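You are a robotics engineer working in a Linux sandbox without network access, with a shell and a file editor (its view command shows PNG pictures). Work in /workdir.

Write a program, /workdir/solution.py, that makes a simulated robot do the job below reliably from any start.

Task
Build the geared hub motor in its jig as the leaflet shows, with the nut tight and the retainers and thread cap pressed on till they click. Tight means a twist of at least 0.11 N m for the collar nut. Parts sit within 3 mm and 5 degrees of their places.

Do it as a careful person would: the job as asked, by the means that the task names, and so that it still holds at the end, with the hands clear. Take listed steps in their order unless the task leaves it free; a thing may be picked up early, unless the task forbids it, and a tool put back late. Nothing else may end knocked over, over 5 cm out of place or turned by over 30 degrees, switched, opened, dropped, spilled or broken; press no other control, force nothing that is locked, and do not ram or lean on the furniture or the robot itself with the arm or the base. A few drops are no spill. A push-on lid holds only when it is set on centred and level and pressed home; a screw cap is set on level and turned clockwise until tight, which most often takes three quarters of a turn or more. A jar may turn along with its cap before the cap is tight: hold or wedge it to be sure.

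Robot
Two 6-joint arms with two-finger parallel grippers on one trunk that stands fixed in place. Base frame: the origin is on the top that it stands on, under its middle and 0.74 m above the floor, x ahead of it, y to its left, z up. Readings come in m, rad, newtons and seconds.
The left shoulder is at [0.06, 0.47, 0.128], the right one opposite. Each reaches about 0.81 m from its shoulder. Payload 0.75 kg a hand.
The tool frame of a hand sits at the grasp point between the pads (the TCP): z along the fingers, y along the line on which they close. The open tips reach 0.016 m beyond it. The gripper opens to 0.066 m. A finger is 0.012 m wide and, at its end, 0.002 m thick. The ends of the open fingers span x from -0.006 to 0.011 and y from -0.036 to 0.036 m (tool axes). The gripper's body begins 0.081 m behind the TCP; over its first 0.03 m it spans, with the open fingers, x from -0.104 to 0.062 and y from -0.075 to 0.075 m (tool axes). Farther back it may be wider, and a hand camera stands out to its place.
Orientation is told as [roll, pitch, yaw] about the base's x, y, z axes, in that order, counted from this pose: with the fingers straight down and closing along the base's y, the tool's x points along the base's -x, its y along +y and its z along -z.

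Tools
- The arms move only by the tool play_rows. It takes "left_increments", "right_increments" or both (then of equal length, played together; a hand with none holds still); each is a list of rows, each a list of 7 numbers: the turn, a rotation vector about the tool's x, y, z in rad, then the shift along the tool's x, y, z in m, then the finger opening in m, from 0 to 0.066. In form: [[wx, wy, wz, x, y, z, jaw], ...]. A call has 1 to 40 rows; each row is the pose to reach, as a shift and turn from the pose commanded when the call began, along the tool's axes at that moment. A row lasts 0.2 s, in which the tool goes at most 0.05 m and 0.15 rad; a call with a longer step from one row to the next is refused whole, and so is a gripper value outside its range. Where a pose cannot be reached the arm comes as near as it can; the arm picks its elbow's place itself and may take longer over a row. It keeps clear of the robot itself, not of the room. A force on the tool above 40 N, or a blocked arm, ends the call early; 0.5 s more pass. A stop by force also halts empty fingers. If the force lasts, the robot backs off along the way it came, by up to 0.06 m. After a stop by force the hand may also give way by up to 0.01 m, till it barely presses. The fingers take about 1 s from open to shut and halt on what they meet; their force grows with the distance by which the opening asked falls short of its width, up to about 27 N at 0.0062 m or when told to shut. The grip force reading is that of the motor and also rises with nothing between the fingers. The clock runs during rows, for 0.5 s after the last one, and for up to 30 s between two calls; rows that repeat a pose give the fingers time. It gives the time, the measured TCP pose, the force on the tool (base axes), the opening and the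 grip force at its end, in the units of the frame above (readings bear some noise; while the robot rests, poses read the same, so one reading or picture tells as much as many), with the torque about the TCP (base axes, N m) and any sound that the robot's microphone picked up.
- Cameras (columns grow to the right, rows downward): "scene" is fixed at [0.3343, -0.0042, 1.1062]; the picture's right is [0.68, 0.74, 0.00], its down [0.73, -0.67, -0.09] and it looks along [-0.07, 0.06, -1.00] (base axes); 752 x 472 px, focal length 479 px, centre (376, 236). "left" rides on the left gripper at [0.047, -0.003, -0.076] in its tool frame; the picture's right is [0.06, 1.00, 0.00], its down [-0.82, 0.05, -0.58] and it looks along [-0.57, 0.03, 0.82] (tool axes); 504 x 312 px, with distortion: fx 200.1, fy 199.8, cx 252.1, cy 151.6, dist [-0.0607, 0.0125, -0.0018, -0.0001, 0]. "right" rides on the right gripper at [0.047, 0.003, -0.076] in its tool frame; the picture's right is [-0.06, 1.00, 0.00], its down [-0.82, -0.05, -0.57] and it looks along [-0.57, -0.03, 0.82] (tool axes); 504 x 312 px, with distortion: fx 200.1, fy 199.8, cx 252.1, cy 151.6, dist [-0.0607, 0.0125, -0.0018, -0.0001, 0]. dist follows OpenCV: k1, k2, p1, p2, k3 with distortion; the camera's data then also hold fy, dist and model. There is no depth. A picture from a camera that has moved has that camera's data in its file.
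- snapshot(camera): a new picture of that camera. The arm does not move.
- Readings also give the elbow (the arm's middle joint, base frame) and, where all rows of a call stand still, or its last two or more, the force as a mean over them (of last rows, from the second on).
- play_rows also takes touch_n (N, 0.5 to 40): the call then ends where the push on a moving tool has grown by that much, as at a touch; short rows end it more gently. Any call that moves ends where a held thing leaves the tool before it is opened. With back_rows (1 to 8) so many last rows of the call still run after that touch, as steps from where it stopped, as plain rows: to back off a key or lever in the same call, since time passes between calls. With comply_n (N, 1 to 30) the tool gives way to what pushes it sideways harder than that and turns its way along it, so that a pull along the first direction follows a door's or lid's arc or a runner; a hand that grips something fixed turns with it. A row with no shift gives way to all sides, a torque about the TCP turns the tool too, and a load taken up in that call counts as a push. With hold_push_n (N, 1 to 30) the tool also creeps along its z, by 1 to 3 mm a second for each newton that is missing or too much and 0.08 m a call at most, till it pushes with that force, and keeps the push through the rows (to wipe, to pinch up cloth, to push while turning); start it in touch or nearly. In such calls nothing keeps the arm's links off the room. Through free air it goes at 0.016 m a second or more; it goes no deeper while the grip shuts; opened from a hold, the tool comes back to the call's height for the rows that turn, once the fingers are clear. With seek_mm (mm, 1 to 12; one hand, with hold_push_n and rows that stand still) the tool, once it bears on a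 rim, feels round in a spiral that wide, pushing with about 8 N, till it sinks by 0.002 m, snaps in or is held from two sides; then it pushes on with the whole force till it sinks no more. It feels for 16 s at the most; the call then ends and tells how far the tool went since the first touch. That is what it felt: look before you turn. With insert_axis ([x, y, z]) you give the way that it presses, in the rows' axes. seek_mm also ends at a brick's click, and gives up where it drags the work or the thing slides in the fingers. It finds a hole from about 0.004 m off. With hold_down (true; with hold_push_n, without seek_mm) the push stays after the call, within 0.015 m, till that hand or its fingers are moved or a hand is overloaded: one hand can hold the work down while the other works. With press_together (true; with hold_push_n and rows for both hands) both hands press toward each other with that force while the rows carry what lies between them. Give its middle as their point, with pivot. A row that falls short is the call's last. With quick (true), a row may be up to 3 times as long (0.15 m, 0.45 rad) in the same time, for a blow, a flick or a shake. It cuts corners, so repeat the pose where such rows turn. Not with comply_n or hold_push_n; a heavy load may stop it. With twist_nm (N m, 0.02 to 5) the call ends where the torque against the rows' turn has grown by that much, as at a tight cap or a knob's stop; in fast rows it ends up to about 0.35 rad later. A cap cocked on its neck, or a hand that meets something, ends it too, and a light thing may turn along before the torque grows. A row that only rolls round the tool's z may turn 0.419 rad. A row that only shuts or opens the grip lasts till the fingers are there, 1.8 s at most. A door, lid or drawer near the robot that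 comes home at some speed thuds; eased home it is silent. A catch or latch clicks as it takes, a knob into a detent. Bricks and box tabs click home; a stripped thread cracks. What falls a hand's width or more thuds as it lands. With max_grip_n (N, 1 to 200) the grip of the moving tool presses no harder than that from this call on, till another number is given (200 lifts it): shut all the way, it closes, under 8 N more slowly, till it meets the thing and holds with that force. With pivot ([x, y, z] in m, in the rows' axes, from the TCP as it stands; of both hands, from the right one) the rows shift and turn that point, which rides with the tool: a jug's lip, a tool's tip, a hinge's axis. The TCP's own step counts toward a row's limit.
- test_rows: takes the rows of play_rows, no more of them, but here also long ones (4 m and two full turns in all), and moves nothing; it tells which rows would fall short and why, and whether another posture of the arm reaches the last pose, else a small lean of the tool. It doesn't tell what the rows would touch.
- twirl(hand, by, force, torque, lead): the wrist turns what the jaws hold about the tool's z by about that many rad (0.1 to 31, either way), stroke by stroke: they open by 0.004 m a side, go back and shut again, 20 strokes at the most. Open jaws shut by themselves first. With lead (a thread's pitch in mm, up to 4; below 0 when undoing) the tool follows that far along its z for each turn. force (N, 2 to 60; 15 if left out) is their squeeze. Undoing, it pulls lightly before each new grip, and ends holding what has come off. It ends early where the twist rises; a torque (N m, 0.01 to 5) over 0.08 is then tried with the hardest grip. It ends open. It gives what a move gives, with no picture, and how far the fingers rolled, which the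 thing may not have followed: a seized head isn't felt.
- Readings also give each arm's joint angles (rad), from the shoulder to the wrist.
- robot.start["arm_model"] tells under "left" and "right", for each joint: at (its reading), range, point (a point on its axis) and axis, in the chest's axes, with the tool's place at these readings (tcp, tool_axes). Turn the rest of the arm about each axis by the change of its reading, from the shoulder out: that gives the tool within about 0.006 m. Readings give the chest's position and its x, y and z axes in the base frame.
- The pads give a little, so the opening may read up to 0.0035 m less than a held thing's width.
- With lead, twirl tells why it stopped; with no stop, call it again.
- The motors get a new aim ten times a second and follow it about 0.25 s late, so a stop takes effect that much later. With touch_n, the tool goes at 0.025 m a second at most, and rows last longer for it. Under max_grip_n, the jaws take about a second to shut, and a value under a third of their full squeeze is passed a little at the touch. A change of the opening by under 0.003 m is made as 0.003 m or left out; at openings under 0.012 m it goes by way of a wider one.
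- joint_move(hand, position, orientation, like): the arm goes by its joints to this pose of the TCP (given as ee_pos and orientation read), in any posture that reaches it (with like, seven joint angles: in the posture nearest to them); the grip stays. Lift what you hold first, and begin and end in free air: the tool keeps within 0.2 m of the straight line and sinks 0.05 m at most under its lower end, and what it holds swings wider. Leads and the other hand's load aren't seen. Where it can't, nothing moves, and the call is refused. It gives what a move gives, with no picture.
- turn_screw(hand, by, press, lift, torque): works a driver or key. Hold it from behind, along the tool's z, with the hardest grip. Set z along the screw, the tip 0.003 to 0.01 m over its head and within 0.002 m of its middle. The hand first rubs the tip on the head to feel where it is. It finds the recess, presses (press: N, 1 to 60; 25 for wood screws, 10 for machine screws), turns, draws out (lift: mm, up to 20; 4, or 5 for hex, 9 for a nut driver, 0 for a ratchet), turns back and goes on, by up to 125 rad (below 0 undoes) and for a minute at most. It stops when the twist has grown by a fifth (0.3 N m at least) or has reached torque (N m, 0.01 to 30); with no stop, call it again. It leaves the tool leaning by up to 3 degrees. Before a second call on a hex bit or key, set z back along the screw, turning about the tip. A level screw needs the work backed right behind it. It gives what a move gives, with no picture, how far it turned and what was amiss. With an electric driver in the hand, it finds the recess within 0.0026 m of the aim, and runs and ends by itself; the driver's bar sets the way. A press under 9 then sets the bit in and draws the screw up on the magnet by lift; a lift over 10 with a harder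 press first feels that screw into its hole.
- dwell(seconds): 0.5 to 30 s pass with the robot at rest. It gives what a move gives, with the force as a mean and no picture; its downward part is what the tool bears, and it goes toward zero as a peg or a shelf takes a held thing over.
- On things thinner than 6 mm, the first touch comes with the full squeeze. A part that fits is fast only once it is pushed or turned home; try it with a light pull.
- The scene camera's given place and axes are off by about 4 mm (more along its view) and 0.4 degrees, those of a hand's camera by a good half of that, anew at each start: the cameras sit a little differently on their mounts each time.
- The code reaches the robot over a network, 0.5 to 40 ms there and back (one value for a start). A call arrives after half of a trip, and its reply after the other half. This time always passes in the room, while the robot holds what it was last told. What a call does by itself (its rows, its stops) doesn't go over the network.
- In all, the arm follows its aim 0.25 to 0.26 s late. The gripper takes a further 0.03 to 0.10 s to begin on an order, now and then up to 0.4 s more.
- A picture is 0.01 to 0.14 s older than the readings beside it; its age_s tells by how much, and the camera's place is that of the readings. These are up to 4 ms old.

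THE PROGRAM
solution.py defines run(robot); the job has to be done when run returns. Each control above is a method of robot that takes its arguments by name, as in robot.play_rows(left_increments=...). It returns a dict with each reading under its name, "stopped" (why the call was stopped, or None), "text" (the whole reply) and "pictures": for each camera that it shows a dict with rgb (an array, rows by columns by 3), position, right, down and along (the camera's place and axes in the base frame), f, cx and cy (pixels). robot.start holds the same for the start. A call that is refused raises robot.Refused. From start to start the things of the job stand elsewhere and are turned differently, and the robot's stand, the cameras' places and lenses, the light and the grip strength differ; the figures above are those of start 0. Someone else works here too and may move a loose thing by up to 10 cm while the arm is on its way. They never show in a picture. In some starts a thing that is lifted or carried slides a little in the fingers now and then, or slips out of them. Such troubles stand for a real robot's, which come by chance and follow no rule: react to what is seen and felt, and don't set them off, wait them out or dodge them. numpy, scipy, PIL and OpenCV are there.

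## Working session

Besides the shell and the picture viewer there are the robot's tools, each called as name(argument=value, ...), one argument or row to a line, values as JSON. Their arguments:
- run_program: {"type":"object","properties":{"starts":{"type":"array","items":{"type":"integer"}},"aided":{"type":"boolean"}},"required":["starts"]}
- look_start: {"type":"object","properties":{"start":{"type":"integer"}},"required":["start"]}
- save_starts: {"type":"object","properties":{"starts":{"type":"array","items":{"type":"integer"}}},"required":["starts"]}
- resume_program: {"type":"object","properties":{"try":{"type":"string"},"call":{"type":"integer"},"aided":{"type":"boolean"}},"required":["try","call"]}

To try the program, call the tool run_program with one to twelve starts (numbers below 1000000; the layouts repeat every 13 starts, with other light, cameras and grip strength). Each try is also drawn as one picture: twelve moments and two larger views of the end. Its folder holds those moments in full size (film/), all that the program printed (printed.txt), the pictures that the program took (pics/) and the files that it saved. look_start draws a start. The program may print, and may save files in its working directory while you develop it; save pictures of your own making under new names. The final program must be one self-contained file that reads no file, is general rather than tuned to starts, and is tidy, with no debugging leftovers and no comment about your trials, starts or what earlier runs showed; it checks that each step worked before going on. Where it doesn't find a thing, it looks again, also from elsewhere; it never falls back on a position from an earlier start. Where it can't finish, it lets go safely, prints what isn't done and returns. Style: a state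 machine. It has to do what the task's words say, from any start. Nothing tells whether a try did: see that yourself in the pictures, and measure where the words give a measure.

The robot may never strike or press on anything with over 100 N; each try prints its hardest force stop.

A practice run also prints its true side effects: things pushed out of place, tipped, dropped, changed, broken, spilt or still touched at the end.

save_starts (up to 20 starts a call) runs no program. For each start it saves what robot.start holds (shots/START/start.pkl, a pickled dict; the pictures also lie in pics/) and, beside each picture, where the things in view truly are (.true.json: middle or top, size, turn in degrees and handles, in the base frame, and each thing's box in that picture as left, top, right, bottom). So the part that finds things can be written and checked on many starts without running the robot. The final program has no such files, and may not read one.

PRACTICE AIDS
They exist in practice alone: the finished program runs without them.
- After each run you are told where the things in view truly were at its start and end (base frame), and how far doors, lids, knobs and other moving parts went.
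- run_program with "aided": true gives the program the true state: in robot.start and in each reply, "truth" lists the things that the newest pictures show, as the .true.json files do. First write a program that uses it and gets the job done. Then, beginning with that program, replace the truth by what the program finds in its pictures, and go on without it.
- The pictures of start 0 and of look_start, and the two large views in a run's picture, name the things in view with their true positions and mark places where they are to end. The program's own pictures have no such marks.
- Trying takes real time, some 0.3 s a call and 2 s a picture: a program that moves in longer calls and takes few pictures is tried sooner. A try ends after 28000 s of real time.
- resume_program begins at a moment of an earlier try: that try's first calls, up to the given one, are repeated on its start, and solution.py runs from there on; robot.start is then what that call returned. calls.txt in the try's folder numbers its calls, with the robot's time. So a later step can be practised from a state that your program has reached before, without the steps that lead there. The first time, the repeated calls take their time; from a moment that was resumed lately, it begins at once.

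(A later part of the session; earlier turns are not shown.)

```bash
cd /workdir; cat src/70_cell.py src/80_plan.py
```

```text
# ---------------------------------------------------------------- what is known of the bench, and how to learn more

# Survey poses of the right hand: x, y, z, azimuth and lean. The left hand takes their mirror images.
HIGH_VIEWS = [(0.36, -0.40, 0.24, 0, 10), (0.27, -0.27, 0.24, -80, 5), (0.33, -0.12, 0.24, 30, 5), (0.22, -0.10, 0.24, 20, -10),
              (0.20, -0.27, 0.24, 0, -15), (0.15, -0.24, 0.24, 90, 10), (0.17, -0.20, 0.24, 150, 10)]
LOW_VIEWS = [(0.20, -0.08, 0.15, 140, -5), (0.27, -0.02, 0.15, 90, 0), (0.30, -0.13, 0.17, 30, -25), (0.24, -0.33, 0.12, 80, -20),
             (0.25, -0.27, 0.14, 175, -10), (0.22, -0.40, 0.15, 170, 0), (0.33, -0.27, 0.14, -50, -10), (0.30, -0.40, 0.17, 10, -25)]
PARKED = HIGH_VIEWS[0]
VIEW_GAP = 0.015
SIGHT_LINE = np.array([-np.sin(18 * DEG), 0, np.cos(18 * DEG)])
LEAST_LIKENESS, LEAST_SUPPORT = 0.6, 0.25


def survey_pose(hand, x, y, z, azimuth, lean):
    side = 1 if hand == "right" else -1
    return Pose([x, side * y, z], attitude(side * azimuth * DEG, lean * DEG))


def nearest_views(views, point, count=5):
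    """The views that show a point largest and most from above."""
    seeing = [view for view in views if view.sees(point[None], 15)[0] and view.pose.p[2] > point[2]]
    return sorted(seeing, key=lambda view: np.linalg.norm(view.pose.p - point) ** 2 / (view.pose.p - point)[2])[:count]


def standing_freedom(part, shift):
    """How a part that stands on its rest may differ from a guess; the axle leans in its holder."""
    if part.kind == "axle":
        return freedom([shift / 2, shift / 2, 0], [1 * DEG, 1 * DEG, 0])
    if part.status is Status.ASTRAY:
        return freedom([shift / 2] * 3, [2 * DEG, 2 * DEG, 0])
    return freedom([shift, shift, 0], [0, 0, STOCK[part.kind][1] / 24 * DEG])


def likelier(usual, unusual, lead=0.08):
    """The fit of the usual kind, unless the other one is clearly better."""
    return unusual if unusual.support > usual.support + lead else usual


def carry_along(parts, before, after):
    """Move parts as one with a pose."""
    for part in parts:
        part.pose = (after @ before.inverse() @ part.pose).squared()


class Cell:
    """The arms, the map of the bench and the parts on it."""

    def __init__(self, robot):
        self.arms = {hand: Arm(robot, hand) for hand in HANDS}
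        self.bench = BenchMap({hand: arm.model for hand, arm in self.arms.items()})
        self.parts, self.rests, self.phantoms = [], {}, []

    def having(self, kind, *statuses):
        return [part for part in self.parts if part.kind == kind and (not statuses or part.status in statuses)]

    def missing(self):
        return [kind for kind, (count, *_) in STOCK.items() if len(self.having(kind)) < count]

    def posts(self, but=None):
        standing = [part for part in self.parts if part is not but and part.status is not Status.HELD]
        return np.array([*FIXED_POSTS, *itertools.chain(*self.rests.values(), *(part.posts() for part in standing))])

    def outline_of(self, *parts):
        """The visible outline of parts that move as one with the first of them."""
        riders = [(part, parts[0].pose.inverse() @ part.pose) for part in parts]
        others = [(other, other.pose) for other in self.parts
                  if other not in parts and np.linalg.norm((other.pose.p - parts[0].pose.p)[:2]) < 0.15]

        def outline(view, pose):
            pieces = []
            for part, place in riders:
                own = part.shape.outline(view, pose @ place)
                pieces.append(Outline(place.apply(own.points), own.tangents @ place.R.T, own.contrasts))
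            whole = Outline.join(pieces)
            for other, where in others + [(part, pose @ place) for part, place in riders if len(riders) > 1]:
                whole = whole.only(~other.shape.hides(where.local(pose.apply(whole.points)), where.local(view.pose.p)))
            return whole

        return outline

    # ---- looking

    def look(self, arm):
        view = arm.snapshot()
        if self.bench.views:
            self.bench.locate(view)
        return view

    def park(self, arm):
        arm.travel(survey_pose(arm.hand, *PARKED), self.posts())

    def make_way_for(self, arm):
        for other in self.arms.values():
            if other is not arm and np.linalg.norm(other.pose.p - survey_pose(other.hand, *PARKED).p) > 0.03:
                self.park(other)

    def can_view_from(self, arm, pose):
        posts = self.posts()
        return (arm.posture(pose, posts) is not None and gaps(solid_hand(OPEN), pose, posts).min() > VIEW_GAP
                and arm.foot_gap(pose) > FOOT_GAP)

    def vantages(self, arm, point, distance, count):
        """Poses from which an arm's camera sees a point from different sides."""
        found = {}
        for swing in (-38, 38, 0, -70, 70, -110, 110, -150, 150):
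            for lean, further in itertools.product((15, 25, 0, 35, 45, -15), (0, 0.02, 0.04)):
                R = attitude(arm.bearing(point) + swing * DEG, lean * DEG)
                pose = hand_at(point, R, CAMERA_ON_HAND + (distance + further) * SIGHT_LINE)
                if len(found) < count and self.can_view_from(arm, pose):
                    found[swing] = pose
                    break
        poses = [found[swing] for swing in sorted(found)]
        return min(poses, poses[::-1], key=lambda order: sum(strides(arm.pose, pose, 0.1, 1) for pose in order[:1]))

    def sight(self, point, distance, arm=None, count=2):
        """Views of a point, if possible with the given arm."""
        arms = sorted(self.arms.values(), key=lambda other: (other is not arm, np.linalg.norm(other.shoulder - point)))
        for arm in arms:
            poses = self.vantages(arm, point, distance, count)
            if len(poses) > 1:
                self.make_way_for(arm)
                arm.jaw = OPEN
                return [self.view_from(arm, pose) for pose in poses]
        raise Setback("no arm can look there")

    def view_from(self, arm, pose):
        arm.travel(pose, self.posts())
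        return self.look(arm)

    def sweep(self, stations, shift=(0, 0, 0)):
        """Views of the whole bench; each station is raised as far as the things below it need."""
        views = []
        for arm in self.arms.values():
            self.make_way_for(arm)
            arm.jaw = OPEN
            for station in stations:
                poses = (raised(survey_pose(arm.hand, *station).moved(shift), rise) for rise in np.arange(0, 0.11, 0.02))
                pose = next((pose for pose in poses if self.can_view_from(arm, pose)), None)
                if pose:
                    views.append(self.view_from(arm, pose))
        return views

    def calibrate(self, views):
        """Learn the map, the arms' errors and the fingers' places from the survey's views."""
        self.bench.calibrate(views)
        for arm in self.arms.values():
            own = [view for view in views if view.hand == arm.hand]
            arm.model.fingers, support = find_fingers(own, arm.model.mount, OPEN)
            if support < LEAST_SUPPORT:
                raise Setback(f"the {arm.hand} camera does not show its fingers")

    # ---- taking stock

    def is_free(self, kind, point):
        """Whether a part could stand at a point."""
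        taken = np.array([*FIXED_POSTS, *itertools.chain(*(part.posts() for part in self.parts))])
        return gaps_aside(point[0], point[1], taken).min() > 0.6 * SHAPES[kind].radius - 4 * MM

    def fit_standing(self, part, views):
        """Fit a part that stands on its rest within some millimetres of its known place."""
        period = STOCK[part.kind][1] * DEG
        guesses = [part.pose @ upright((0, 0, 0), yaw) for yaw in np.unique(np.arange(-6, 6) * period / 12)]
        return best_fit(views, self.outline_of(part), guesses, standing_freedom(part, 3 * MM))

    def likely_places(self, kind, tints):
        """Poses at which the colours suggest a part, with their likeness."""
        if kind == "axle":
            bells = [bell.pose.p for bell in self.having("bell", Status.LOOSE) if bell.pose.p[2] > 0]
            ways = [tints.palest_way(bell, 0.05, 0.115, HOLDER_TOP) for bell in bells]
            return [(upright(bell + HOLDER_SPAN * heading(way), way + np.pi), 1.0) for bell, way in zip(bells, ways)]
        count, _, looks = STOCK[kind]
        return [(Pose(point), likeness) for look, base in looks for point, likeness in tints.places(look, base, count + 5)
                if likeness > LEAST_LIKENESS and self.is_free(kind, point)]

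    def take_stock(self, views, low=BENCH_LOW, high=BENCH_HIGH):
        """Find the missing parts by their colours, and place them by their outlines."""
        tints = TintMap(views, low, high)
        for kind in self.missing():
            found = []
            for pose, likeness in self.likely_places(kind, tints):
                part = Part(kind, pose)
                near = nearest_views(views, part.top)
                if kind == "shell":
                    part.pose = best_fit(near, self.outline_of(part), [pose], freedom([0.02, 0.02, 0]), 4000).pose
                fit = self.fit_standing(part, near)
                if fit.support > LEAST_SUPPORT:
                    doubt = 0.3 * sum(np.linalg.norm(fit.pose.p - point) < 0.01 for point in self.phantoms)
                    found.append((likeness + fit.support - doubt, Part(kind, fit.pose)))
            for _, part in sorted(found, key=lambda entry: -entry[0]):
                if kind in self.missing() and self.is_free(kind, part.pose.p):
                    self.parts.append(part)
                    self.rests.setdefault(kind, part.rest_posts())

    def recount(self, views):
        self.parts, self.rests = [], {}
        self.take_stock(views)

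    # ---- following the parts

    def fit_held(self, part, hand, view):
        """Fit a part that hangs in the fingers, where it may have swung or slid."""
        grip, lever = GRIPS[part.kind], part.pose.p - hand.apply(TIP - [0, 0, 0.004])
        aside, roll = (1.5 * MM, 3 * DEG) if grip.offset else (0.2 * MM, 1 * DEG)

        def outline(view, pose):
            own, across = part.shape.outline(view, pose), hand.R[:, 1] @ pose.R
            return Outline(own.points - grip.squash * np.outer(own.points @ across, across), own.tangents, own.contrasts)

        kept = freedom([0.5 * MM, aside, 0.5 * MM], [roll, 3 * DEG, 1 * DEG], hand.R, lever)
        slid = freedom([3 * MM, aside, 3 * MM], [roll, 10 * DEG, 1 * DEG], hand.R, lever)
        return likelier(best_fit([view], outline, [part.pose], kept), best_fit([view], outline, [part.pose], slid, 3000), 0.12)

    def fit_seated(self, part, guesses, views):
        """Fit a part that was let go on its way to its seat, where it may have caught and tilted."""
        outline, spin = self.outline_of(part), min(STOCK[part.kind][1] / 6, 5) * DEG
        tilt = 1.7 * MM / np.hypot(part.shape.radius, part.shape.height / 2)
        level = best_fit(views, outline, guesses, freedom([1 * MM, 1 * MM, 2 * MM], [1 * DEG, 1 * DEG, spin]))
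        cocked = freedom([1.5 * MM, 1.5 * MM, 2.5 * MM], [tilt, tilt, spin], lever=-UP * part.shape.height / 2)
        lead = 0.2 if abs(level.pose.p[2] - guesses[0].p[2]) < 1.5 * MM else 0.08
        return likelier(level, best_fit(views, outline, [level.pose, guesses[-1]], cocked, 3000), lead)

    def follow(self, parts, views, loose, turns=(), least=LEAST_SUPPORT):
        """Fit parts that move as one and may have taken one of some turns, and move them if the views support it."""
        outline = self.outline_of(*parts)
        fit = best_fit(views, outline, [parts[0].pose], loose)
        if len(turns):
            fit = likelier(fit, best_fit(views, outline, [parts[0].pose @ upright((0, 0, 0), angle) for angle in turns], loose))
        if fit.support > least:
            carry_along(parts, parts[0].pose, fit.pose)

    def follow_axle(self, views):
        """The axle has some play in the jig, and all that is on it leans with it."""
        for axle in self.having("axle", Status.FITTED):
            before = axle.pose
            self.follow([axle], views, freedom([0.3 * MM, 0.3 * MM, 0], [0.6 * DEG, 0.6 * DEG, 0]))
            carry_along([part for part in self.parts if part.status is Status.FITTED and part.pose.p[2] > 0.06], before, axle.pose)

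    def follow_carrier(self, views, least=LEAST_SUPPORT):
        """The carrier turns freely on the axle, with all that is on its pins."""
        parts = [part for kind in ("carrier", "gear", "retainer") for part in self.having(kind, Status.FITTED)]
        self.follow(parts, views, freedom([0.7 * MM, 0.7 * MM, 0], [0, 0, 4 * DEG]), np.arange(-54, 55, 12) * DEG, least)


# ---------------------------------------------------------------- choosing an arm and a grip

TURNS = np.arange(0, 360, 15)
HOVER = 12 * MM
NUT_AXIS = np.array([1.0, -0.4, 16]) * MM
SPOTS = level_grid((0.14, -0.38), (0.35, 0.39), 0.04, 0.0).reshape(-1, 3)


@dataclass
class Seat:
    """Where a step takes a part: a frame that rides on its base, with z along the way in."""
    step: Step
    base: Part
    place: Pose

    @property
    def pose(self):
        return self.base.pose @ self.place

    def at(self, z):
        """The frame on the seat's axis at a height."""
        return self.pose @ Pose(UP * (z - self.pose.p[2]))

    def miss(self, point):
        """How far a point lies from the seat's axis."""
        return np.linalg.norm(self.pose.local(point)[:2])


@dataclass
class Plan:
    """A way to take a part to a seat: the part's pose in the hand, and its turn on the seat."""
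    merit: float
    arm: Arm
    part: Part
    hold: Pose
    seat: Seat
    spin: float

    @property
    def grasp(self):
        return self.part.stand @ self.hold.inverse()

    def hand(self, z, twist=0.0):
        """The hand's pose that has the part's underside at a height on the seat's axis."""
        return self.seat.at(z) @ upright((0, 0, 0), self.spin + twist) @ self.hold.inverse()


def opening(kind):
    return min(OPEN, (GRIPS[kind].width + GRIPS[kind].spare) * MM)


def holds_of(part):
    """The poses in the hand to try for a part, each with a cost: by lean, and by side if it is gripped by its wall."""
    grip = GRIPS[part.kind]
    height = max(grip.height * MM, 1.2 * MM - part.pose.p[2])
    for lean, side in itertools.product(grip.leans, (1, -1) if grip.offset else (1,)):
        ahead = (part.shape.height - height) / 2 * np.tan(lean * DEG) if grip.offset else 0
        tips = np.array([ahead, side * grip.offset * MM, height + TIP[0] * abs(np.sin(lean * DEG))])
        hand = hand_at(tips, attitude(0, lean * DEG, -side * grip.roll * DEG), TIP - [grip.heel * MM, 0, 0])
        yield hand.inverse(), 0.015 * abs(lean - grip.leans[0])


def merit_of(arm, poses, posts, width, weight=0.0, slack=1.0):
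    """How well an arm can take its hand through poses: room for the hand, and an easy posture. Minus infinity if it cannot."""
    if not all(arm.spans(pose, slack) for pose in poses):
        return -np.inf
    cloud = hand_balls(width)
    margin = 1.2 * MM + 0.045 * np.linalg.norm(cloud[:, [0, 2]] - TIP[[0, 2]], axis=1)
    rooms = np.full(len(cloud), 2.0)
    for pose in poses[::-1]:
        rooms = np.minimum(rooms, gaps(cloud, pose, posts) / margin)
        if rooms.min() < 0.7 * slack:
            return -np.inf
    postures = [arm.posture(pose, posts, slack, weight) for pose in (poses[0], poses[-1])]
    foot = arm.foot_gap(poses[-1])
    if any(q is None for q in postures) or foot < -0.008:
        return -np.inf
    q = postures[0]
    stretch = np.linalg.norm(poses[0].apply(WRIST) - arm.shoulder)
    strain = (0.1 * abs(q[5]) + 0.25 * abs(q[3]) + 0.6 * max(0.9 - q[4], 0)
              + 80 * max(FOOT_GAP - foot, 0) + 15 * max(stretch - 0.57, 0) + 0.8 * max(arm.burden(q, weight) - 8.5, 0))
    return 0.7 * (rooms.min() + rooms[cloud[:, 2] < 0.009].min()) - strain


class Planner:
    """Chooses arms, grips and turns from what the cell knows."""

    def __init__(self, cell):
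        self.cell = cell
        self.barred = []

    def merits(self, arm, hold, frames, posts, width, every=15, **limits):
        """For each turn of a held part about its axis, the merit of taking it through some frames."""
        merits = np.full(len(TURNS), -np.inf)
        for n in np.flatnonzero(TURNS % every == 0):
            poses = [frame @ upright((0, 0, 0), TURNS[n] * DEG) @ hold.inverse() for frame in frames]
            merits[n] = merit_of(arm, poses, posts, width, **limits)
            merits[n] -= sum(strides(poses[-1], pose, 0.03, 35 * DEG) < 1 for pose in self.barred)
        return merits

    def seats(self, step):
        """The free seats of a step."""
        base = self.cell.having(step.base, Status.FITTED)[-1]
        if step.base == "carrier":
            filled = [part.pose.p for part in self.cell.having(step.kind, Status.FITTED)]
            frames = [pin for pin in base.pins() if all(np.linalg.norm((pin.p - point)[:2]) > 0.02 for point in filled)]
        elif step.kind == "axle":
            frames = [upright(base.pose.p, yaw_of(self.cell.having("jig")[0].pose))]
        elif step.kind == "carrier":
            gears = np.mean([gear.pose.p for gear in self.cell.having("gear")], 0)
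            arm = min(self.cell.arms.values(), key=lambda arm: np.linalg.norm(arm.shoulder - gears))
            frames = [base.pose @ upright((0, 0, 0), arm.bearing(base.pose.p) + np.pi - yaw_of(base.pose))]
        else:
            frames = [base.pose]
        return [Seat(step, base, base.pose.inverse() @ frame @ Pose(UP * (step.seat * MM - frame.p[2]))) for frame in frames]

    def lift(self, part):
        """How far a part has to rise to be free."""
        on_axle = any(np.linalg.norm(axle.pose.local(part.pose.p)[:2]) < 0.01 for axle in self.cell.having("axle", Status.FITTED))
        return max(GRIPS[part.kind].lift * MM, on_axle * (AXLE_TOP * MM + HOVER - part.pose.p[2]))

    def takes(self, arm, hold, part):
        posts = np.array([*self.cell.posts(part), *part.pin_posts()])
        frames = [raised(part.stand, self.lift(part)), part.stand]
        return self.merits(arm, hold, frames, posts, opening(part.kind), GRIPS[part.kind].facets, weight=GRIPS[part.kind].weight)

    def puts(self, arm, hold, seat, slack=1.0):
        kind, frames = seat.step.kind, [seat.at(z) for z in np.linspace(seat.step.entry * MM + HOVER, seat.step.let_go * MM, 3)]
        return self.merits(arm, hold, frames, self.cell.posts(), opening(kind), weight=GRIPS[kind].weight, slack=slack)

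    def plans(self, parts, seats):
        """The best plan, if there is one, for each pair of a part and a seat."""
        best, keyed = {}, (TURNS[:, None] - TURNS) % GRIPS[parts[0].kind].period == 0
        for arm, (hold, cost) in itertools.product(self.cell.arms.values(), holds_of(parts[0])):
            takes = [self.takes(arm, hold, part) for part in parts]
            if np.max(takes) == -np.inf:
                continue
            puts = [self.puts(arm, hold, seat) for seat in seats]
            for (i, take), (j, put) in itertools.product(enumerate(takes), enumerate(puts)):
                merits = np.where(keyed, np.minimum(take[:, None], put) + 0.3 * (take[:, None] + put) - cost, -np.inf)
                a, b = TURNS[list(np.unravel_index(merits.argmax(), merits.shape))] * DEG
                if merits.max() > (best[i, j].merit if (i, j) in best else -np.inf):
                    best[i, j] = Plan(merits.max(), arm, parts[i], hold @ upright((0, 0, 0), -a), seats[j], b - a)
        return best

    def direct(self, step):
        """The plan for a step. Where there are several parts and seats, the hardest pair of their best matching goes first."""
        parts, seats = self.cell.having(step.kind, Status.LOOSE), self.seats(step)
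        best = self.plans(parts, seats)
        places = np.arange(max(len(parts), len(seats))) % len(seats)
        matchings = [sorted((best[pair] for pair in enumerate(order) if pair in best), key=lambda plan: plan.merit)
                     for order in itertools.permutations(places)]
        chosen = max(matchings, key=lambda plans: (len(plans), sum(-np.exp(-plan.merit) for plan in plans)))
        return chosen[0] if chosen else None

    def detour(self, step, part, held=None):
        """A plan that sets a part down where it can be taken to its seat from: at its home, or on a free spot."""
        jig, posts = self.cell.having("jig")[0], self.cell.posts(part)
        room = gaps_aside(*SPOTS[:, :2].T, posts).min(0) - part.shape.radius
        spots = sorted(SPOTS[room > 0.02], key=lambda spot: np.linalg.norm(spot - part.pose.p) + np.linalg.norm(spot - jig.pose.p))
        spots = [part.home, *(upright(spot, yaw_of(part.home)) for spot in spots if part.kind != "axle")]
        for spot, drop in itertools.product(spots, (0, 4, 8) if held else (0,)):
            z = spot.p[2] / MM
            seat = Seat(Step(part.kind, "bench", PEG_TOP if z > 1 else z + drop, z + drop, z + drop + 3, z), jig, jig.pose.inverse() @ spot)
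            if held:
                plan = Plan(0, held.arm, part, held.hold, seat, 0.0)
                plan = plan if self.turn_anew(plan) else None
            else:
                plan = self.plans([part], [seat]).get((0, 0))
            if plan and self.plans([Part(part.kind, spot)], self.seats(step)):
                return plan
        return None

    def turn_anew(self, plan):
        """Choose the held part's turn on its seat again, for the hold that it now has."""
        merits = self.puts(plan.arm, plan.hold @ upright((0, 0, 0), -plan.spin), plan.seat, 0.4)
        merits = np.where(TURNS % GRIPS[plan.part.kind].period == 0, merits + 0.5 * (TURNS == 0), -np.inf)
        plan.spin += TURNS[merits.argmax()] * DEG
        return merits.max() > -np.inf

    def prod(self, part, floor, clear):
        """An arm, and the part's top in its hand as the fingertips press on it: upright, with one of them on its high side."""
        grip, options = GRIPS[part.kind], []
        frames = [Pose(at_height(part.top, z)) for z in (clear, (clear + floor) / 2, floor)]
        posts = np.array([row for row in self.cell.posts(part) if row[2] > floor + 1 * MM or np.linalg.norm(row[:2] - part.top[:2]) > 0.07])
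        slope = part.pose.R[:, 2] / DEG
        for arm, lean in itertools.product(self.cell.arms.values(), (0, 10, -10, 20, -20, 30)):
            hold = hand_at(np.array([0, grip.offset * MM, 0]), attitude(0, lean * DEG), TIP + [TIP[0] * np.sign(lean), 0, 0]).inverse()
            for angle, merit in zip(TURNS, self.merits(arm, hold, frames, posts, grip.prod * MM)):
                turned = hold @ upright((0, 0, 0), -angle * DEG)
                cost = 0.12 * abs(lean) + 0.2 * abs(slope @ heading(angle * DEG))
                options.append((merit - cost - 0.05 * strides(arm.pose, frames[0] @ turned.inverse(), 0.05, 1), arm, turned))
        merit, arm, hold = max(options, key=lambda option: option[0])
        if merit == -np.inf:
            raise Setback(f"no arm can press on the {part.kind}")
        self.barred.append(frames[-1] @ hold.inverse())
        return arm, hold

    def wrench(self, nut):
        """The arm that can best stand upright over the nut."""
        def merit(arm):
            poses = [hand_at(nut.top + UP * rise, attitude(arm.bearing(nut.top)), NUT_AXIS) for rise in (0.015, -0.008)]
            return merit_of(arm, poses, self.cell.posts(nut), opening("nut"))

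        arm = max(self.cell.arms.values(), key=merit)
        if merit(arm) == -np.inf:
            raise Setback("no arm can stand upright over the nut")
        return arm
```

```bash
cd /workdir; cat src/40_space.py src/50_arm.py
```

```text
# ---------------------------------------------------------------- free space

TIP = np.array([4.5, 0, 16]) * MM
FINGER_SECTIONS = np.array([[16, 0, 9, 0, 2], [0, -6, 12.5, 1.5, 8.7], [-20, -13.4, 17, 3.6, 17],
                            [-40, -22, 25, 5, 24], [-52, -25, 27, 6, 26], [-72, -20, 18, 7, 27]])
HAND_BOXES = [(-21, 18, 77, -96, -72), (18, 38, 10, -92, -82), (38, 63, 14, -94, -70), (-38, -21, 40, -94, -84),
              (-108, -84, 25, -125, -92), (-84, -62, 25, -138, -99), (-62, -25, 25, -132, -108)]
ARM_FEET = ((0.06, 0.47), (0.06, -0.47))


def post(centre, top, radius, half=(0, 0), yaw=0.0):
    """An upright obstacle: a rectangle of given half sides, grown by a radius."""
    return [centre[0], centre[1], top, radius, *half, yaw]


# The camera pole, the leaflet that leans back behind it, and the arms' feet with their boxes and eight-sided plates.
FIXED_POSTS = np.array([post((0, 0), 0.062, 0.05), post((0, 0), 0.11, 0.034), post((-0.012, 0), 0.2, 0.03), post((-0.05, 0), 1.0, 0.045)]
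                       + [post((-0.27 - 0.35 * z, 0), z + 0.05, 0, (0.2, 0.35)) for z in np.arange(6) * 0.05]
                       + [post(foot, top, radius) for foot in ARM_FEET for top, radius in ((0.085, 0.075), (0.19, 0.06))]
                       + [post((x - 0.13, y), 0.072, 0.003, (0.07, 0.05)) for x, y in ARM_FEET]
                       + [post(foot, 0.022, 0.003, (0.098, 0.039), n * 45 * DEG) for foot in ARM_FEET for n in range(4)])


def box_points(x0, x1, half, z0, z1):
    axes = [np.linspace(a, b, int((b - a) / 8) + 2) for a, b in ((x0, x1), (-half, half))]
    return np.stack(np.meshgrid(*axes, [z0, z1]), -1).reshape(-1, 3)


def finger_points():
    heights = np.r_[np.arange(16, -20, -4), np.arange(-20, -73, -8)]
    sections = np.array([np.interp(-heights, -FINGER_SECTIONS[:, 0], column) for column in FINGER_SECTIONS.T]).T
    return np.array([[x, y, z] for z, x0, x1, y0, y1 in sections for x in np.linspace(x0, x1, 5) for y in (y0, y1)])


FINGER_POINTS = finger_points() * MM
BODY_POINTS = np.vstack([box_points(*box) for box in HAND_BOXES]) * MM
WRIST_POINTS = np.linspace([0, 0, -0.128], [0, 0, -0.2], 4)


def balls(points, radius):
    return np.c_[points, np.full(len(points), radius)]


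@functools.lru_cache(16)
def hand_balls(width):
    """The hand as balls (x, y, z, radius) in its own axes."""
    finger = FINGER_POINTS + [0, width / 2, 0]
    return np.vstack([balls(finger, 0), balls(finger * [1, -1, 1], 0), balls(BODY_POINTS, 3 * MM), balls(WRIST_POINTS, 0.036)])


def solid_hand(width):
    """The hand with the room between its fingers filled, so that nothing gets between them."""
    return np.vstack([hand_balls(width), hand_balls(width / 3)[:2 * len(FINGER_POINTS):3]])


def load_balls(shape, pose):
    """A held part as balls."""
    points = [[*radius * heading(angle)[:2], z] for _, radius, bottom, top in shape.tubes
              for z in np.linspace(bottom, top, int((top - bottom) / 0.012) + 2)
              for angle in np.linspace(0, 2 * np.pi, int(radius / 0.0015) + 4, endpoint=False)]
    return balls(pose.apply(points), 2 * MM)


def gaps_aside(x, y, posts):
    """For each post and point, the level distance between them."""
    px, py, _, radius, half_x, half_y, yaw = posts.T[..., None]
    along = np.abs((x - px) * np.cos(yaw) + (y - py) * np.sin(yaw)) - half_x
    across = np.abs((y - py) * np.cos(yaw) - (x - px) * np.sin(yaw)) - half_y
    return np.hypot(np.maximum(along, 0), np.maximum(across, 0)) + np.minimum(np.maximum(along, across), 0) - radius


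def gaps(cloud, pose, posts):
    """For each ball that rides on a pose, its gap to the bench or the nearest post."""
    x, y, z = pose.apply(cloud[:, :3]).T.astype(np.float32)
    reach = np.hypot(x - x.mean(), y - y.mean()).max() + 0.045
    near = posts[(posts[:, 2] > z.min() - 0.045) & (gaps_aside(x.mean(), y.mean(), posts)[:, 0] < reach)].astype(np.float32)
    aside, above = gaps_aside(x, y, near), z - near[:, 2:3]
    apart = np.where((aside > 0) & (above > 0), np.hypot(aside, above), np.maximum(aside, above))
    return np.minimum(z, apart.min(0, initial=1)) - cloud[:, 3]


def hand_at(point, R, tip=TIP):
    """The hand's pose with given axes and a point of it, by default the middle between its fingertips, at a point."""
    return Pose(point - R @ tip, R)


# ---------------------------------------------------------------- moving an arm

OPEN = 0.066
FRICTION_BAND = np.array([2.4, 3.4, 7.3, 2.4, 3.3, 3.0]) * 1e-3     # rad
BAND_GROWTH = np.array([0, 1.6, 0, 0, 0, 0]) * 1e-3                 # rad per N m
OWN_SAG = np.array([0, 2.5, 2.4, 6.9, 4.7, 0]) * 1e-3               # rad per N m of the arm's own weight
JOINT_GIVE = np.array([0, 3.7, 3.4, 17.5, 6.0, 30]) * 1e-3          # rad per N m of a load
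REST_NOISE = np.r_[[0.5 * MM] * 3, [3e-3] * 3]
WORK_MIDDLE = np.array([0.3, 0, 0.2])
MOST_TORQUE = 10.2
HEAVY_JOINTS = np.array([0, 1, 1, 0, 0, 0])
ROW_SHIFT, ROW_TURN = 0.035, 0.11
GENTLE_STRIDE = 2.2 * MM
ARM_SPAN = 0.606
WRIST = np.array([0, 0, -0.2])
SAFE_GAP = 9 * MM
FOOT_GAP = 0.016
FOOT_PROBES = np.array([[2, 39, -13, 93], [2, -39, -13, 93], [-2, 33, -86, 123], [-2, -33, -86, 123]]) * MM
BENCH_FRONT = 0.33
NO_LOAD = np.zeros((0, 4))


class Setback(Exception):
    """A step did not work as planned."""


def strides(a, b, shift, twist):
    """How many steps of a given shift and turn lie between two poses."""
    step = b.minus(a)
    return max(np.linalg.norm(step[:3]) / shift, np.linalg.norm(step[3:]) / twist)


def way_length(a, b):
    """About how far the hand's parts move between two stances."""
    return np.linalg.norm((b - a) * [0.5, 1, 1, 0.15, 0.15, 0.15]) + 0.15 * abs((b - a)[[0, 3]].sum())


def find_way(start, end, allowed, leans):
    """Stances from start to end with only allowed ones between them, or None. Two trees grow if no simple way is free."""

    def free(a, b):
        knots = np.linspace(a, b, int(way_length(a, b) / 0.012) + 3)[1:]
        return all(allowed(knot) for knot in knots[np.argsort(np.arange(len(knots))[::-1] % 5, kind="stable")])

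    def branch(tree, index):
        return [] if index < 0 else [tree[index][0], *branch(tree, tree[index][1])]

    def grow(tree, target, limit):
        index = int(np.argmin([way_length(node, target) for node, _ in tree]))
        base = tree[index][0]
        count = int(way_length(base, target) / 0.04) + 1
        for n in range(1, min(count, limit) + 1):
            node = base + (target - base) * n / count
            if not free(tree[index][0], node):
                return index, False
            tree.append((node, index))
            index = len(tree) - 1
        return index, count <= limit

    def shortened(way):
        skip = next(n for n in range(len(way) - 1, 0, -1) if n == 1 or free(way[0], way[n]))
        return [way[0], *(shortened(way[skip:]) if skip < len(way) - 1 else way[-1:])]

    if free(start, end):
        return [start, end]
    for lift in np.arange(0, 0.09, 0.02):
        top = max(start[2], end[2]) + lift
        way = [start, *(np.r_[stance[:2], top, stance[3:]] for stance in (start, end) if stance[2] < top), end]
        if all(map(free, way, way[1:])):
            return shortened(way)
    chance = np.random.default_rng(0)
    low, high = np.minimum(start, end), np.maximum(start, end)
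    trees = [(start, -1)], [(end, -1)]
    for attempt in range(600):
        spread = min(0.3 + attempt / 100, 2)
        target = chance.uniform(np.r_[low[:5] - spread * np.array([0.3, 0.15, 0, 0.5, 0]), min(low[5], *leans)],
                                np.r_[high[:5] + spread * np.array([0.3, 0.05, 0.12, 0.5, 0]), max(high[5], *leans)])
        side = attempt % 2
        tips = {side: grow(trees[side], target, 4)[0]}
        tips[1 - side], met = grow(trees[1 - side], trees[side][tips[side]][0], 99)
        if met:
            return shortened(shortened(branch(trees[1], tips[1])[::-1] + branch(trees[0], tips[0])[1:])[::-1])
    return None


class Slack:
    """How far the joints rest from their aims. To sag and friction a Kalman filter adds a shift of all aims and each joint's lag."""

    def __init__(self, model):
        self.model, self.weight = model, 0.0
        self.state, self.doubt = np.zeros(12), np.eye(12) * 1.5e-3 ** 2
        self.restart(3e-3)

    def restart(self, spread):
        """The commanded pose is known anew, to within a spread."""
        self.state[:6] = self.doubt[:6] = self.doubt[:, :6] = 0
        self.doubt[:6, :6] = np.eye(6) * spread ** 2

    def mix(self, q):
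        return np.c_[np.linalg.inv(self.model.jacobian(q, WORK_MIDDLE)), np.eye(6)]

    def lead(self, q, side=0, pushes=0):
        """The aim's lead over joints that have moved to some side and bear the torques of a push."""
        own, load = self.model.weight_torques(q), self.model.load_torques(q, self.weight) + pushes
        band = FRICTION_BAND + BAND_GROWTH * np.abs(own + 0.7 * load)
        return self.mix(q) @ self.state - OWN_SAG * own - JOINT_GIVE * load + side * band

    def learn(self, q, lead, side):
        self.doubt += np.diag(np.r_[[0.05e-3] * 6, [0.4e-3] * 6] ** 2)
        moved = np.flatnonzero(side)
        if len(moved):
            mix, surprise = self.mix(q)[moved], (lead - self.lead(q, side))[moved]
            scatter = np.linalg.inv(self.model.jacobian(q))[moved] * REST_NOISE
            spread = mix @ self.doubt @ mix.T + scatter @ scatter.T + np.eye(len(moved)) * 0.6e-3 ** 2
            oddness = surprise @ np.linalg.solve(spread, surprise) / (6 + 2 * len(moved))
            gain = self.doubt @ mix.T @ np.linalg.inv(spread) / max(oddness, 1)
            self.state += gain @ surprise
            self.doubt -= gain @ mix @ self.doubt


class Arm:
    """One arm with its gripper and camera. Goals are true poses of the hand."""

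    def __init__(self, robot, hand):
        self.robot, self.hand = robot, hand
        self.sounds = []
        self.model = ArmModel(robot.start, hand)
        self.shoulder = self.model.points[1]
        self.note(robot.start)
        self.model.mount = self.read.inverse() @ View(robot.start["pictures"][hand]).read
        self.model.fingers = self.model.mount.inverse()
        self.slack, self.side = Slack(self.model), np.zeros(6)
        self.aim = self.q + self.slack.lead(self.q)
        self.jaw = OPEN
        self.load = NO_LOAD
        self.bench_colour = None

    def note(self, reply):
        self.reply = {key: value for key, value in reply.items() if key != "pictures"}
        angles = reply[self.hand + "_orientation"]
        self.read = Pose(reply[self.hand + "_ee_pos"], Rotation.from_euler("xyz", angles).as_matrix() @ FINGERS_DOWN)
        self.q = self.model.solve(self.read, np.array(reply[self.hand + "_joint angles"])[JOINTS])[0]
        self.width = reply[self.hand + "_gripper_width"]
        self.force, self.torque = (np.array(reply[self.hand + name]) for name in ("_ft_force", "_wrist_torque"))
        if reply.get("heard"):
            self.sounds.append(str(reply["heard"]))

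    @property
    def pose(self):
        return self.model.true_hand(self.q)

    def bearing(self, point):
        return np.arctan2(point[1] - self.shoulder[1], point[0] - self.shoulder[0])

    def joints_for(self, goal, near=None):
        return self.model.solve(goal, self.q if near is None else near, self.model.true_hand)[0]

    def spans(self, goal, slack=1.0):
        return 0.16 < np.linalg.norm(goal.apply(WRIST) - self.shoulder) < ARM_SPAN - slack * 0.011

    def burden(self, q, weight):
        """The torque that the shoulder has to lift."""
        return (self.model.weight_torques(q) + self.model.load_torques(q, weight))[1]

    def posture(self, goal, posts, slack=1.0, weight=0.0):
        """Rough joint angles for a pose, if they keep some slack to the arm's limits and its links off the posts."""
        if not self.spans(goal, slack):
            return None
        q, elbow, wrist = self.model.rough_joints(goal)
        low, high = self.model.limits.T
        if (q < low + slack * 0.08).any() or (q > high - slack * 0.08).any() or q[4] < 0.2 + slack * 0.2 or abs(q[3]) > 2:
            return None
        if weight and self.burden(q, weight) > MOST_TORQUE - slack * 0.4:
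            return None
        links = np.vstack([np.linspace(elbow, wrist, 9), np.linspace(self.shoulder, elbow, 9)[4:]])
        return q if gaps(balls(links - elbow, 0.036), Pose(elbow), posts).min() > slack * 4 * MM else None

    def foot_gap(self, pose):
        """About how much nearer to its own arm's foot the robot lets the hand come."""
        x, y, z = (pose.apply(FOOT_PROBES[:, :3]) - at_height(self.shoulder, 0)).T
        return (np.hypot(np.maximum(np.hypot(x, y) - 0.035, 0), np.maximum(z - 0.057, 0)) - FOOT_PROBES[:, 3]).min()

    def over(self, pose, by):
        """A higher pose: straight up, or back along the fingers where that keeps the hand off its own arm's foot."""
        ways = UP, pose.R[:, 2] / pose.R[2, 2]
        return max((pose.moved(way * by) for way in ways), key=lambda higher: min(self.foot_gap(higher), FOOT_GAP))

    def rows(self, aims):
        origin = self.model.forward(self.aim).inverse()
        steps = [origin @ self.model.forward(aim) for aim in aims]
        return {self.hand + "_increments": [[*turn_of(step.R).tolist(), *step.p.tolist(), float(self.jaw)] for step in steps]}

    def may_go(self, *goals):
        """Whether the robot would let the hand go through some nearby poses, even a little nearer to the arm's foot."""
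        nearer = [goal.moved(-5 * MM * heading(self.bearing(goal.p))) for goal in goals]
        aims = [q + self.slack.lead(q) for q in map(self.joints_for, nearer)]
        return "every row is in reach" in self.robot.test_rows(**self.rows(aims))["text"]

    def play(self, aims, **options):
        """Send joint aims as rows."""
        path = [self.aim]
        for aim in aims:
            count = int(strides(self.model.forward(path[-1]), self.model.forward(aim), 0.046, 0.14)) + 1
            path += list(np.linspace(path[-1], aim, count + 1)[1:])
        for first in range(1, len(path), 40):
            self.note(self.robot.play_rows(**self.rows(path[first:first + 40]), **options))
            self.aim = path[first:first + 40][-1]
            if self.reply["stopped"]:
                self.aim = self.q
                self.slack.restart(0.5e-3)
                raise Setback(f"the {self.hand} arm was stopped: {self.reply['stopped']}")
            if "out of reach" in self.reply["text"]:
                self.slack.restart(8e-3)
                self.aim = self.q + self.slack.lead(self.q)
                raise Setback(f"the {self.hand} arm fell short")

    def follow(self, path, learn=True):
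        """Run through joint angles, aiming beyond each joint's friction in the way that it goes."""
        last, side, aims = self.q, 0.5 * np.sign(self.side) * HEAVY_JOINTS, []
        for q in path:
            moving = np.abs(q - last) > 5e-4
            side, last = np.where(moving, np.sign(q - last), side), np.where(moving, q, last)
            aims.append(q + self.slack.lead(q, side))
        self.side = side
        self.play(aims)
        if learn:
            self.slack.learn(self.q, self.aim - self.q, np.trunc(side))

    def line(self, goal, stride=0.015, learn=True):
        """Go to a pose on a straight line, by a stride a row."""
        start, path = self.pose, [self.q]
        step = goal.minus(start)
        count = int(strides(start, goal, stride, ROW_TURN)) + 1
        for n in range(1, count + 1):
            path.append(self.joints_for(start.moved(step * n / count), path[-1]))
        self.follow(path[1:], learn)

    def rise(self, by):
        self.line(raised(self.pose, by), 0.01, learn=False)

    def settle(self, goal, point=TIP, across=0.6 * MM, height=2 * MM, tries=3):
        """Bring a point of the hand to its place in the goal; the wrist takes up small misses."""
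        for _ in range(tries):
            pose = self.pose
            miss = np.r_[goal.apply(point) - pose.apply(point), goal.minus(pose)[3:]]
            coarse = abs(miss[2]) > height or np.linalg.norm(miss[3:5]) > 0.9 * DEG
            if not coarse and np.linalg.norm(miss[:2]) < across:
                break
            weight = 1 / np.array([0.1 * MM, 0.1 * MM, 0.5 * MM, 0.4 * DEG, 0.4 * DEG, 1 * DEG])
            free = np.array([1, coarse, coarse, 1, 1, 1])
            J = weight[:, None] * self.model.jacobian(self.q, self.read.apply(point)) * free
            self.follow([self.q + np.linalg.solve(J.T @ J + 1e3 * np.eye(6), J.T @ (weight * miss))])

    def bear(self, goal, point=TIP, force=0.0, fix=0.0):
        """Aim at a pose, with a downward force on a point of the hand beyond what the joints' friction takes."""
        q = self.joints_for(goal)
        pushes = force * self.model.jacobian(q, self.model.forward(q).apply(point))[2]
        self.side = np.clip((q - self.q) / 1e-3, -1, 1)
        aim = q + self.slack.lead(q, self.side, pushes) + fix
        self.play([*np.linspace(self.aim, aim, 3 + int(strides(self.pose, goal, 4 * MM, 1)))[1:], aim])

    def ease(self):
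        """Stay where the hand is, without pushing."""
        self.bear(self.pose)

    def feed(self, track, point, floor, stride, most, least=0.0):
        """Take a point of the hand down a track, which gives the hand's pose for each of its heights.

        The push grows only where the hand stalls: up to most on the way, and up to least on the floor. A sound ends it.
        """
        force, fix, stalls, heard = 0.0, np.zeros(6), 0, len(self.sounds)
        for _ in range(60):
            pose = self.pose
            z, push = pose.apply(point)[2], max(self.force[2] + self.slack.weight, force - 6, 0)
            down = z < floor + 0.8 * MM
            if len(self.sounds) > heard or (down and push >= least) or (stalls > 1 and push >= most):
                break
            miss = np.r_[track(z).apply(point) - pose.apply(point), track(z).minus(pose)[3:]]
            fix = 0.7 * fix + 0.3 * np.linalg.solve(self.model.jacobian(self.q, self.read.apply(point)), miss)
            step = min(GENTLE_STRIDE if stalls else stride, max(z - floor, 0) + 1 * MM)
            force += 3.5 * (down or stalls > 1)
            self.bear(track(z - step), point, force, fix)
            progress = z - self.pose.apply(point)[2]
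            stalls = stalls + 1 if progress < max(step / 4, 0.5 * MM) else 0
            force = max(0, force - 700 * max(progress - step, 0))

    def spin(self, by):
        """Turn the hand clockwise, as seen from above, by its last joint alone."""
        step = -np.sign(self.model.jacobian(self.q)[5, 5]) * np.eye(6)[5]
        self.play(self.aim + np.outer(np.linspace(0, by, int(abs(by) / 0.13) + 2)[1:], step))

    def stance(self, pose):
        """A pose as the fingertips' bearing, distance and height, and the hand's twist, roll and lean."""
        tip = pose.apply(TIP)
        azimuth, roll, pitch = Rotation.from_matrix(pose.R @ FINGERS_DOWN).as_euler("ZXY")
        bearing = self.bearing(tip)
        return np.array([bearing, np.linalg.norm((tip - self.shoulder)[:2]), tip[2], wrap(azimuth - bearing), roll, -pitch])

    def pose_at(self, stance):
        bearing, distance, z, twist, roll, lean = stance
        return hand_at(at_height(self.shoulder + distance * heading(bearing), z), attitude(bearing + twist, lean, roll))

    def gate(self, pose, cloud, posts):
        """The nearby pose by which a tight spot is best entered or left."""
        best, first = pose, gaps(cloud, pose, posts).min()
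        if first < 1.5 * SAFE_GAP:
            ways = [UP] + [unit(heading(azimuth_of(pose) + a) + rise * UP) for a in np.arange(12) * 30 * DEG for rise in (0, 1)]
            rated = []
            for way in ways:
                rooms = np.array([gaps(cloud, pose.moved(way * far), posts).min() for far in np.linspace(0.008, 0.048, 6)])
                if rooms.min() > min(first - 1 * MM, SAFE_GAP) and rooms[-1] > first:
                    rated.append((np.minimum(rooms, 2 * SAFE_GAP) @ [1, 1, 1, 1, 1, 5], pose.moved(way * 0.048)))
            rated.sort(key=lambda entry: -entry[0])
            best = next((gate for _, gate in rated if self.posture(gate, posts, 0.5, self.slack.weight) is not None), pose)
        return best

    def travel(self, goal, posts, pace=1.0):
        """Go to a pose by a way that keeps clear of the posts and keeps a held part upright."""
        cloud = np.vstack([solid_hand(round(max(self.width, self.jaw), 3)), self.load])

        def allowed(stance):
            pose = self.pose_at(stance)
            return (pose.p[0] < farthest and self.posture(pose, posts, 0.1, self.slack.weight) is not None
                    and gaps(cloud, pose, posts).min() > least and self.foot_gap(pose) > closest)

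        if strides(self.pose, goal, 0.008, 0.03) < 1:
            return self.line(goal)
        leaving, entrance = self.gate(self.pose, cloud, posts), self.gate(goal, cloud, posts)
        least = min(SAFE_GAP, *(gaps(cloud, pose, posts).min() - 1 * MM for pose in (leaving, entrance)))
        closest = min(FOOT_GAP, *(self.foot_gap(pose) - 1 * MM for pose in (leaving, entrance)))
        farthest = max(BENCH_FRONT, leaving.p[0], entrance.p[0]) + 0.01 if len(self.load) else np.inf
        start, end = self.stance(leaving), self.stance(entrance)
        way = find_way(start, end, allowed, start[5:] if len(self.load) else (-10 * DEG, 30 * DEG))
        if way is None:
            raise Setback(f"no free way for the {self.hand} arm")
        path = [self.q]
        for a, b in zip([self.stance(self.pose), *way], way):
            count = int(way_length(a, b) / ROW_SHIFT / pace) + 4 if way_length(a, b) > 1 * MM else 1
            for share in (1 - np.cos(np.linspace(0, np.pi, count)[1:])) / 2:
                path.append(self.joints_for(self.pose_at(a + share * (b - a)), path[-1]))
        self.follow(path[1:] + path[-1:])
        if entrance is not goal:
            self.line(goal, 0.01)

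    def grip(self, jaw, force=200):
        """Shut the fingers with a force, or bring them to an opening."""
        self.jaw = jaw
        for _ in range(4):
            self.play([self.aim] * 2, max_grip_n=force)
            if jaw == 0 or abs(self.width - jaw) < 2 * MM:
                break

    def unload(self, jaw):
        """Open the fingers; the aim loses what it allowed for the weight."""
        relief = JOINT_GIVE * self.model.load_torques(self.q, self.slack.weight)
        self.jaw, self.load, self.slack.weight = jaw, NO_LOAD, 0.0
        self.play([self.aim, self.aim + relief], max_grip_n=200)

    def snapshot(self):
        view = View(self.robot.snapshot(camera=self.hand)["pictures"][self.hand])
        view.hand, view.width = self.hand, self.width
        view.q = self.model.solve(view.read @ self.model.mount.inverse(), self.q)[0]
        view.pose = self.model.true_camera(view.q)
        cover_fingers(view, view.pose @ self.model.fingers, self.width)
        bench = view.rgb[bench_mask(view.rgb) > 0]
        if len(bench) > 10000 or self.bench_colour is None:
            self.bench_colour = np.median(bench, 0)
        view.bench_colour = self.bench_colour
        return view
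```

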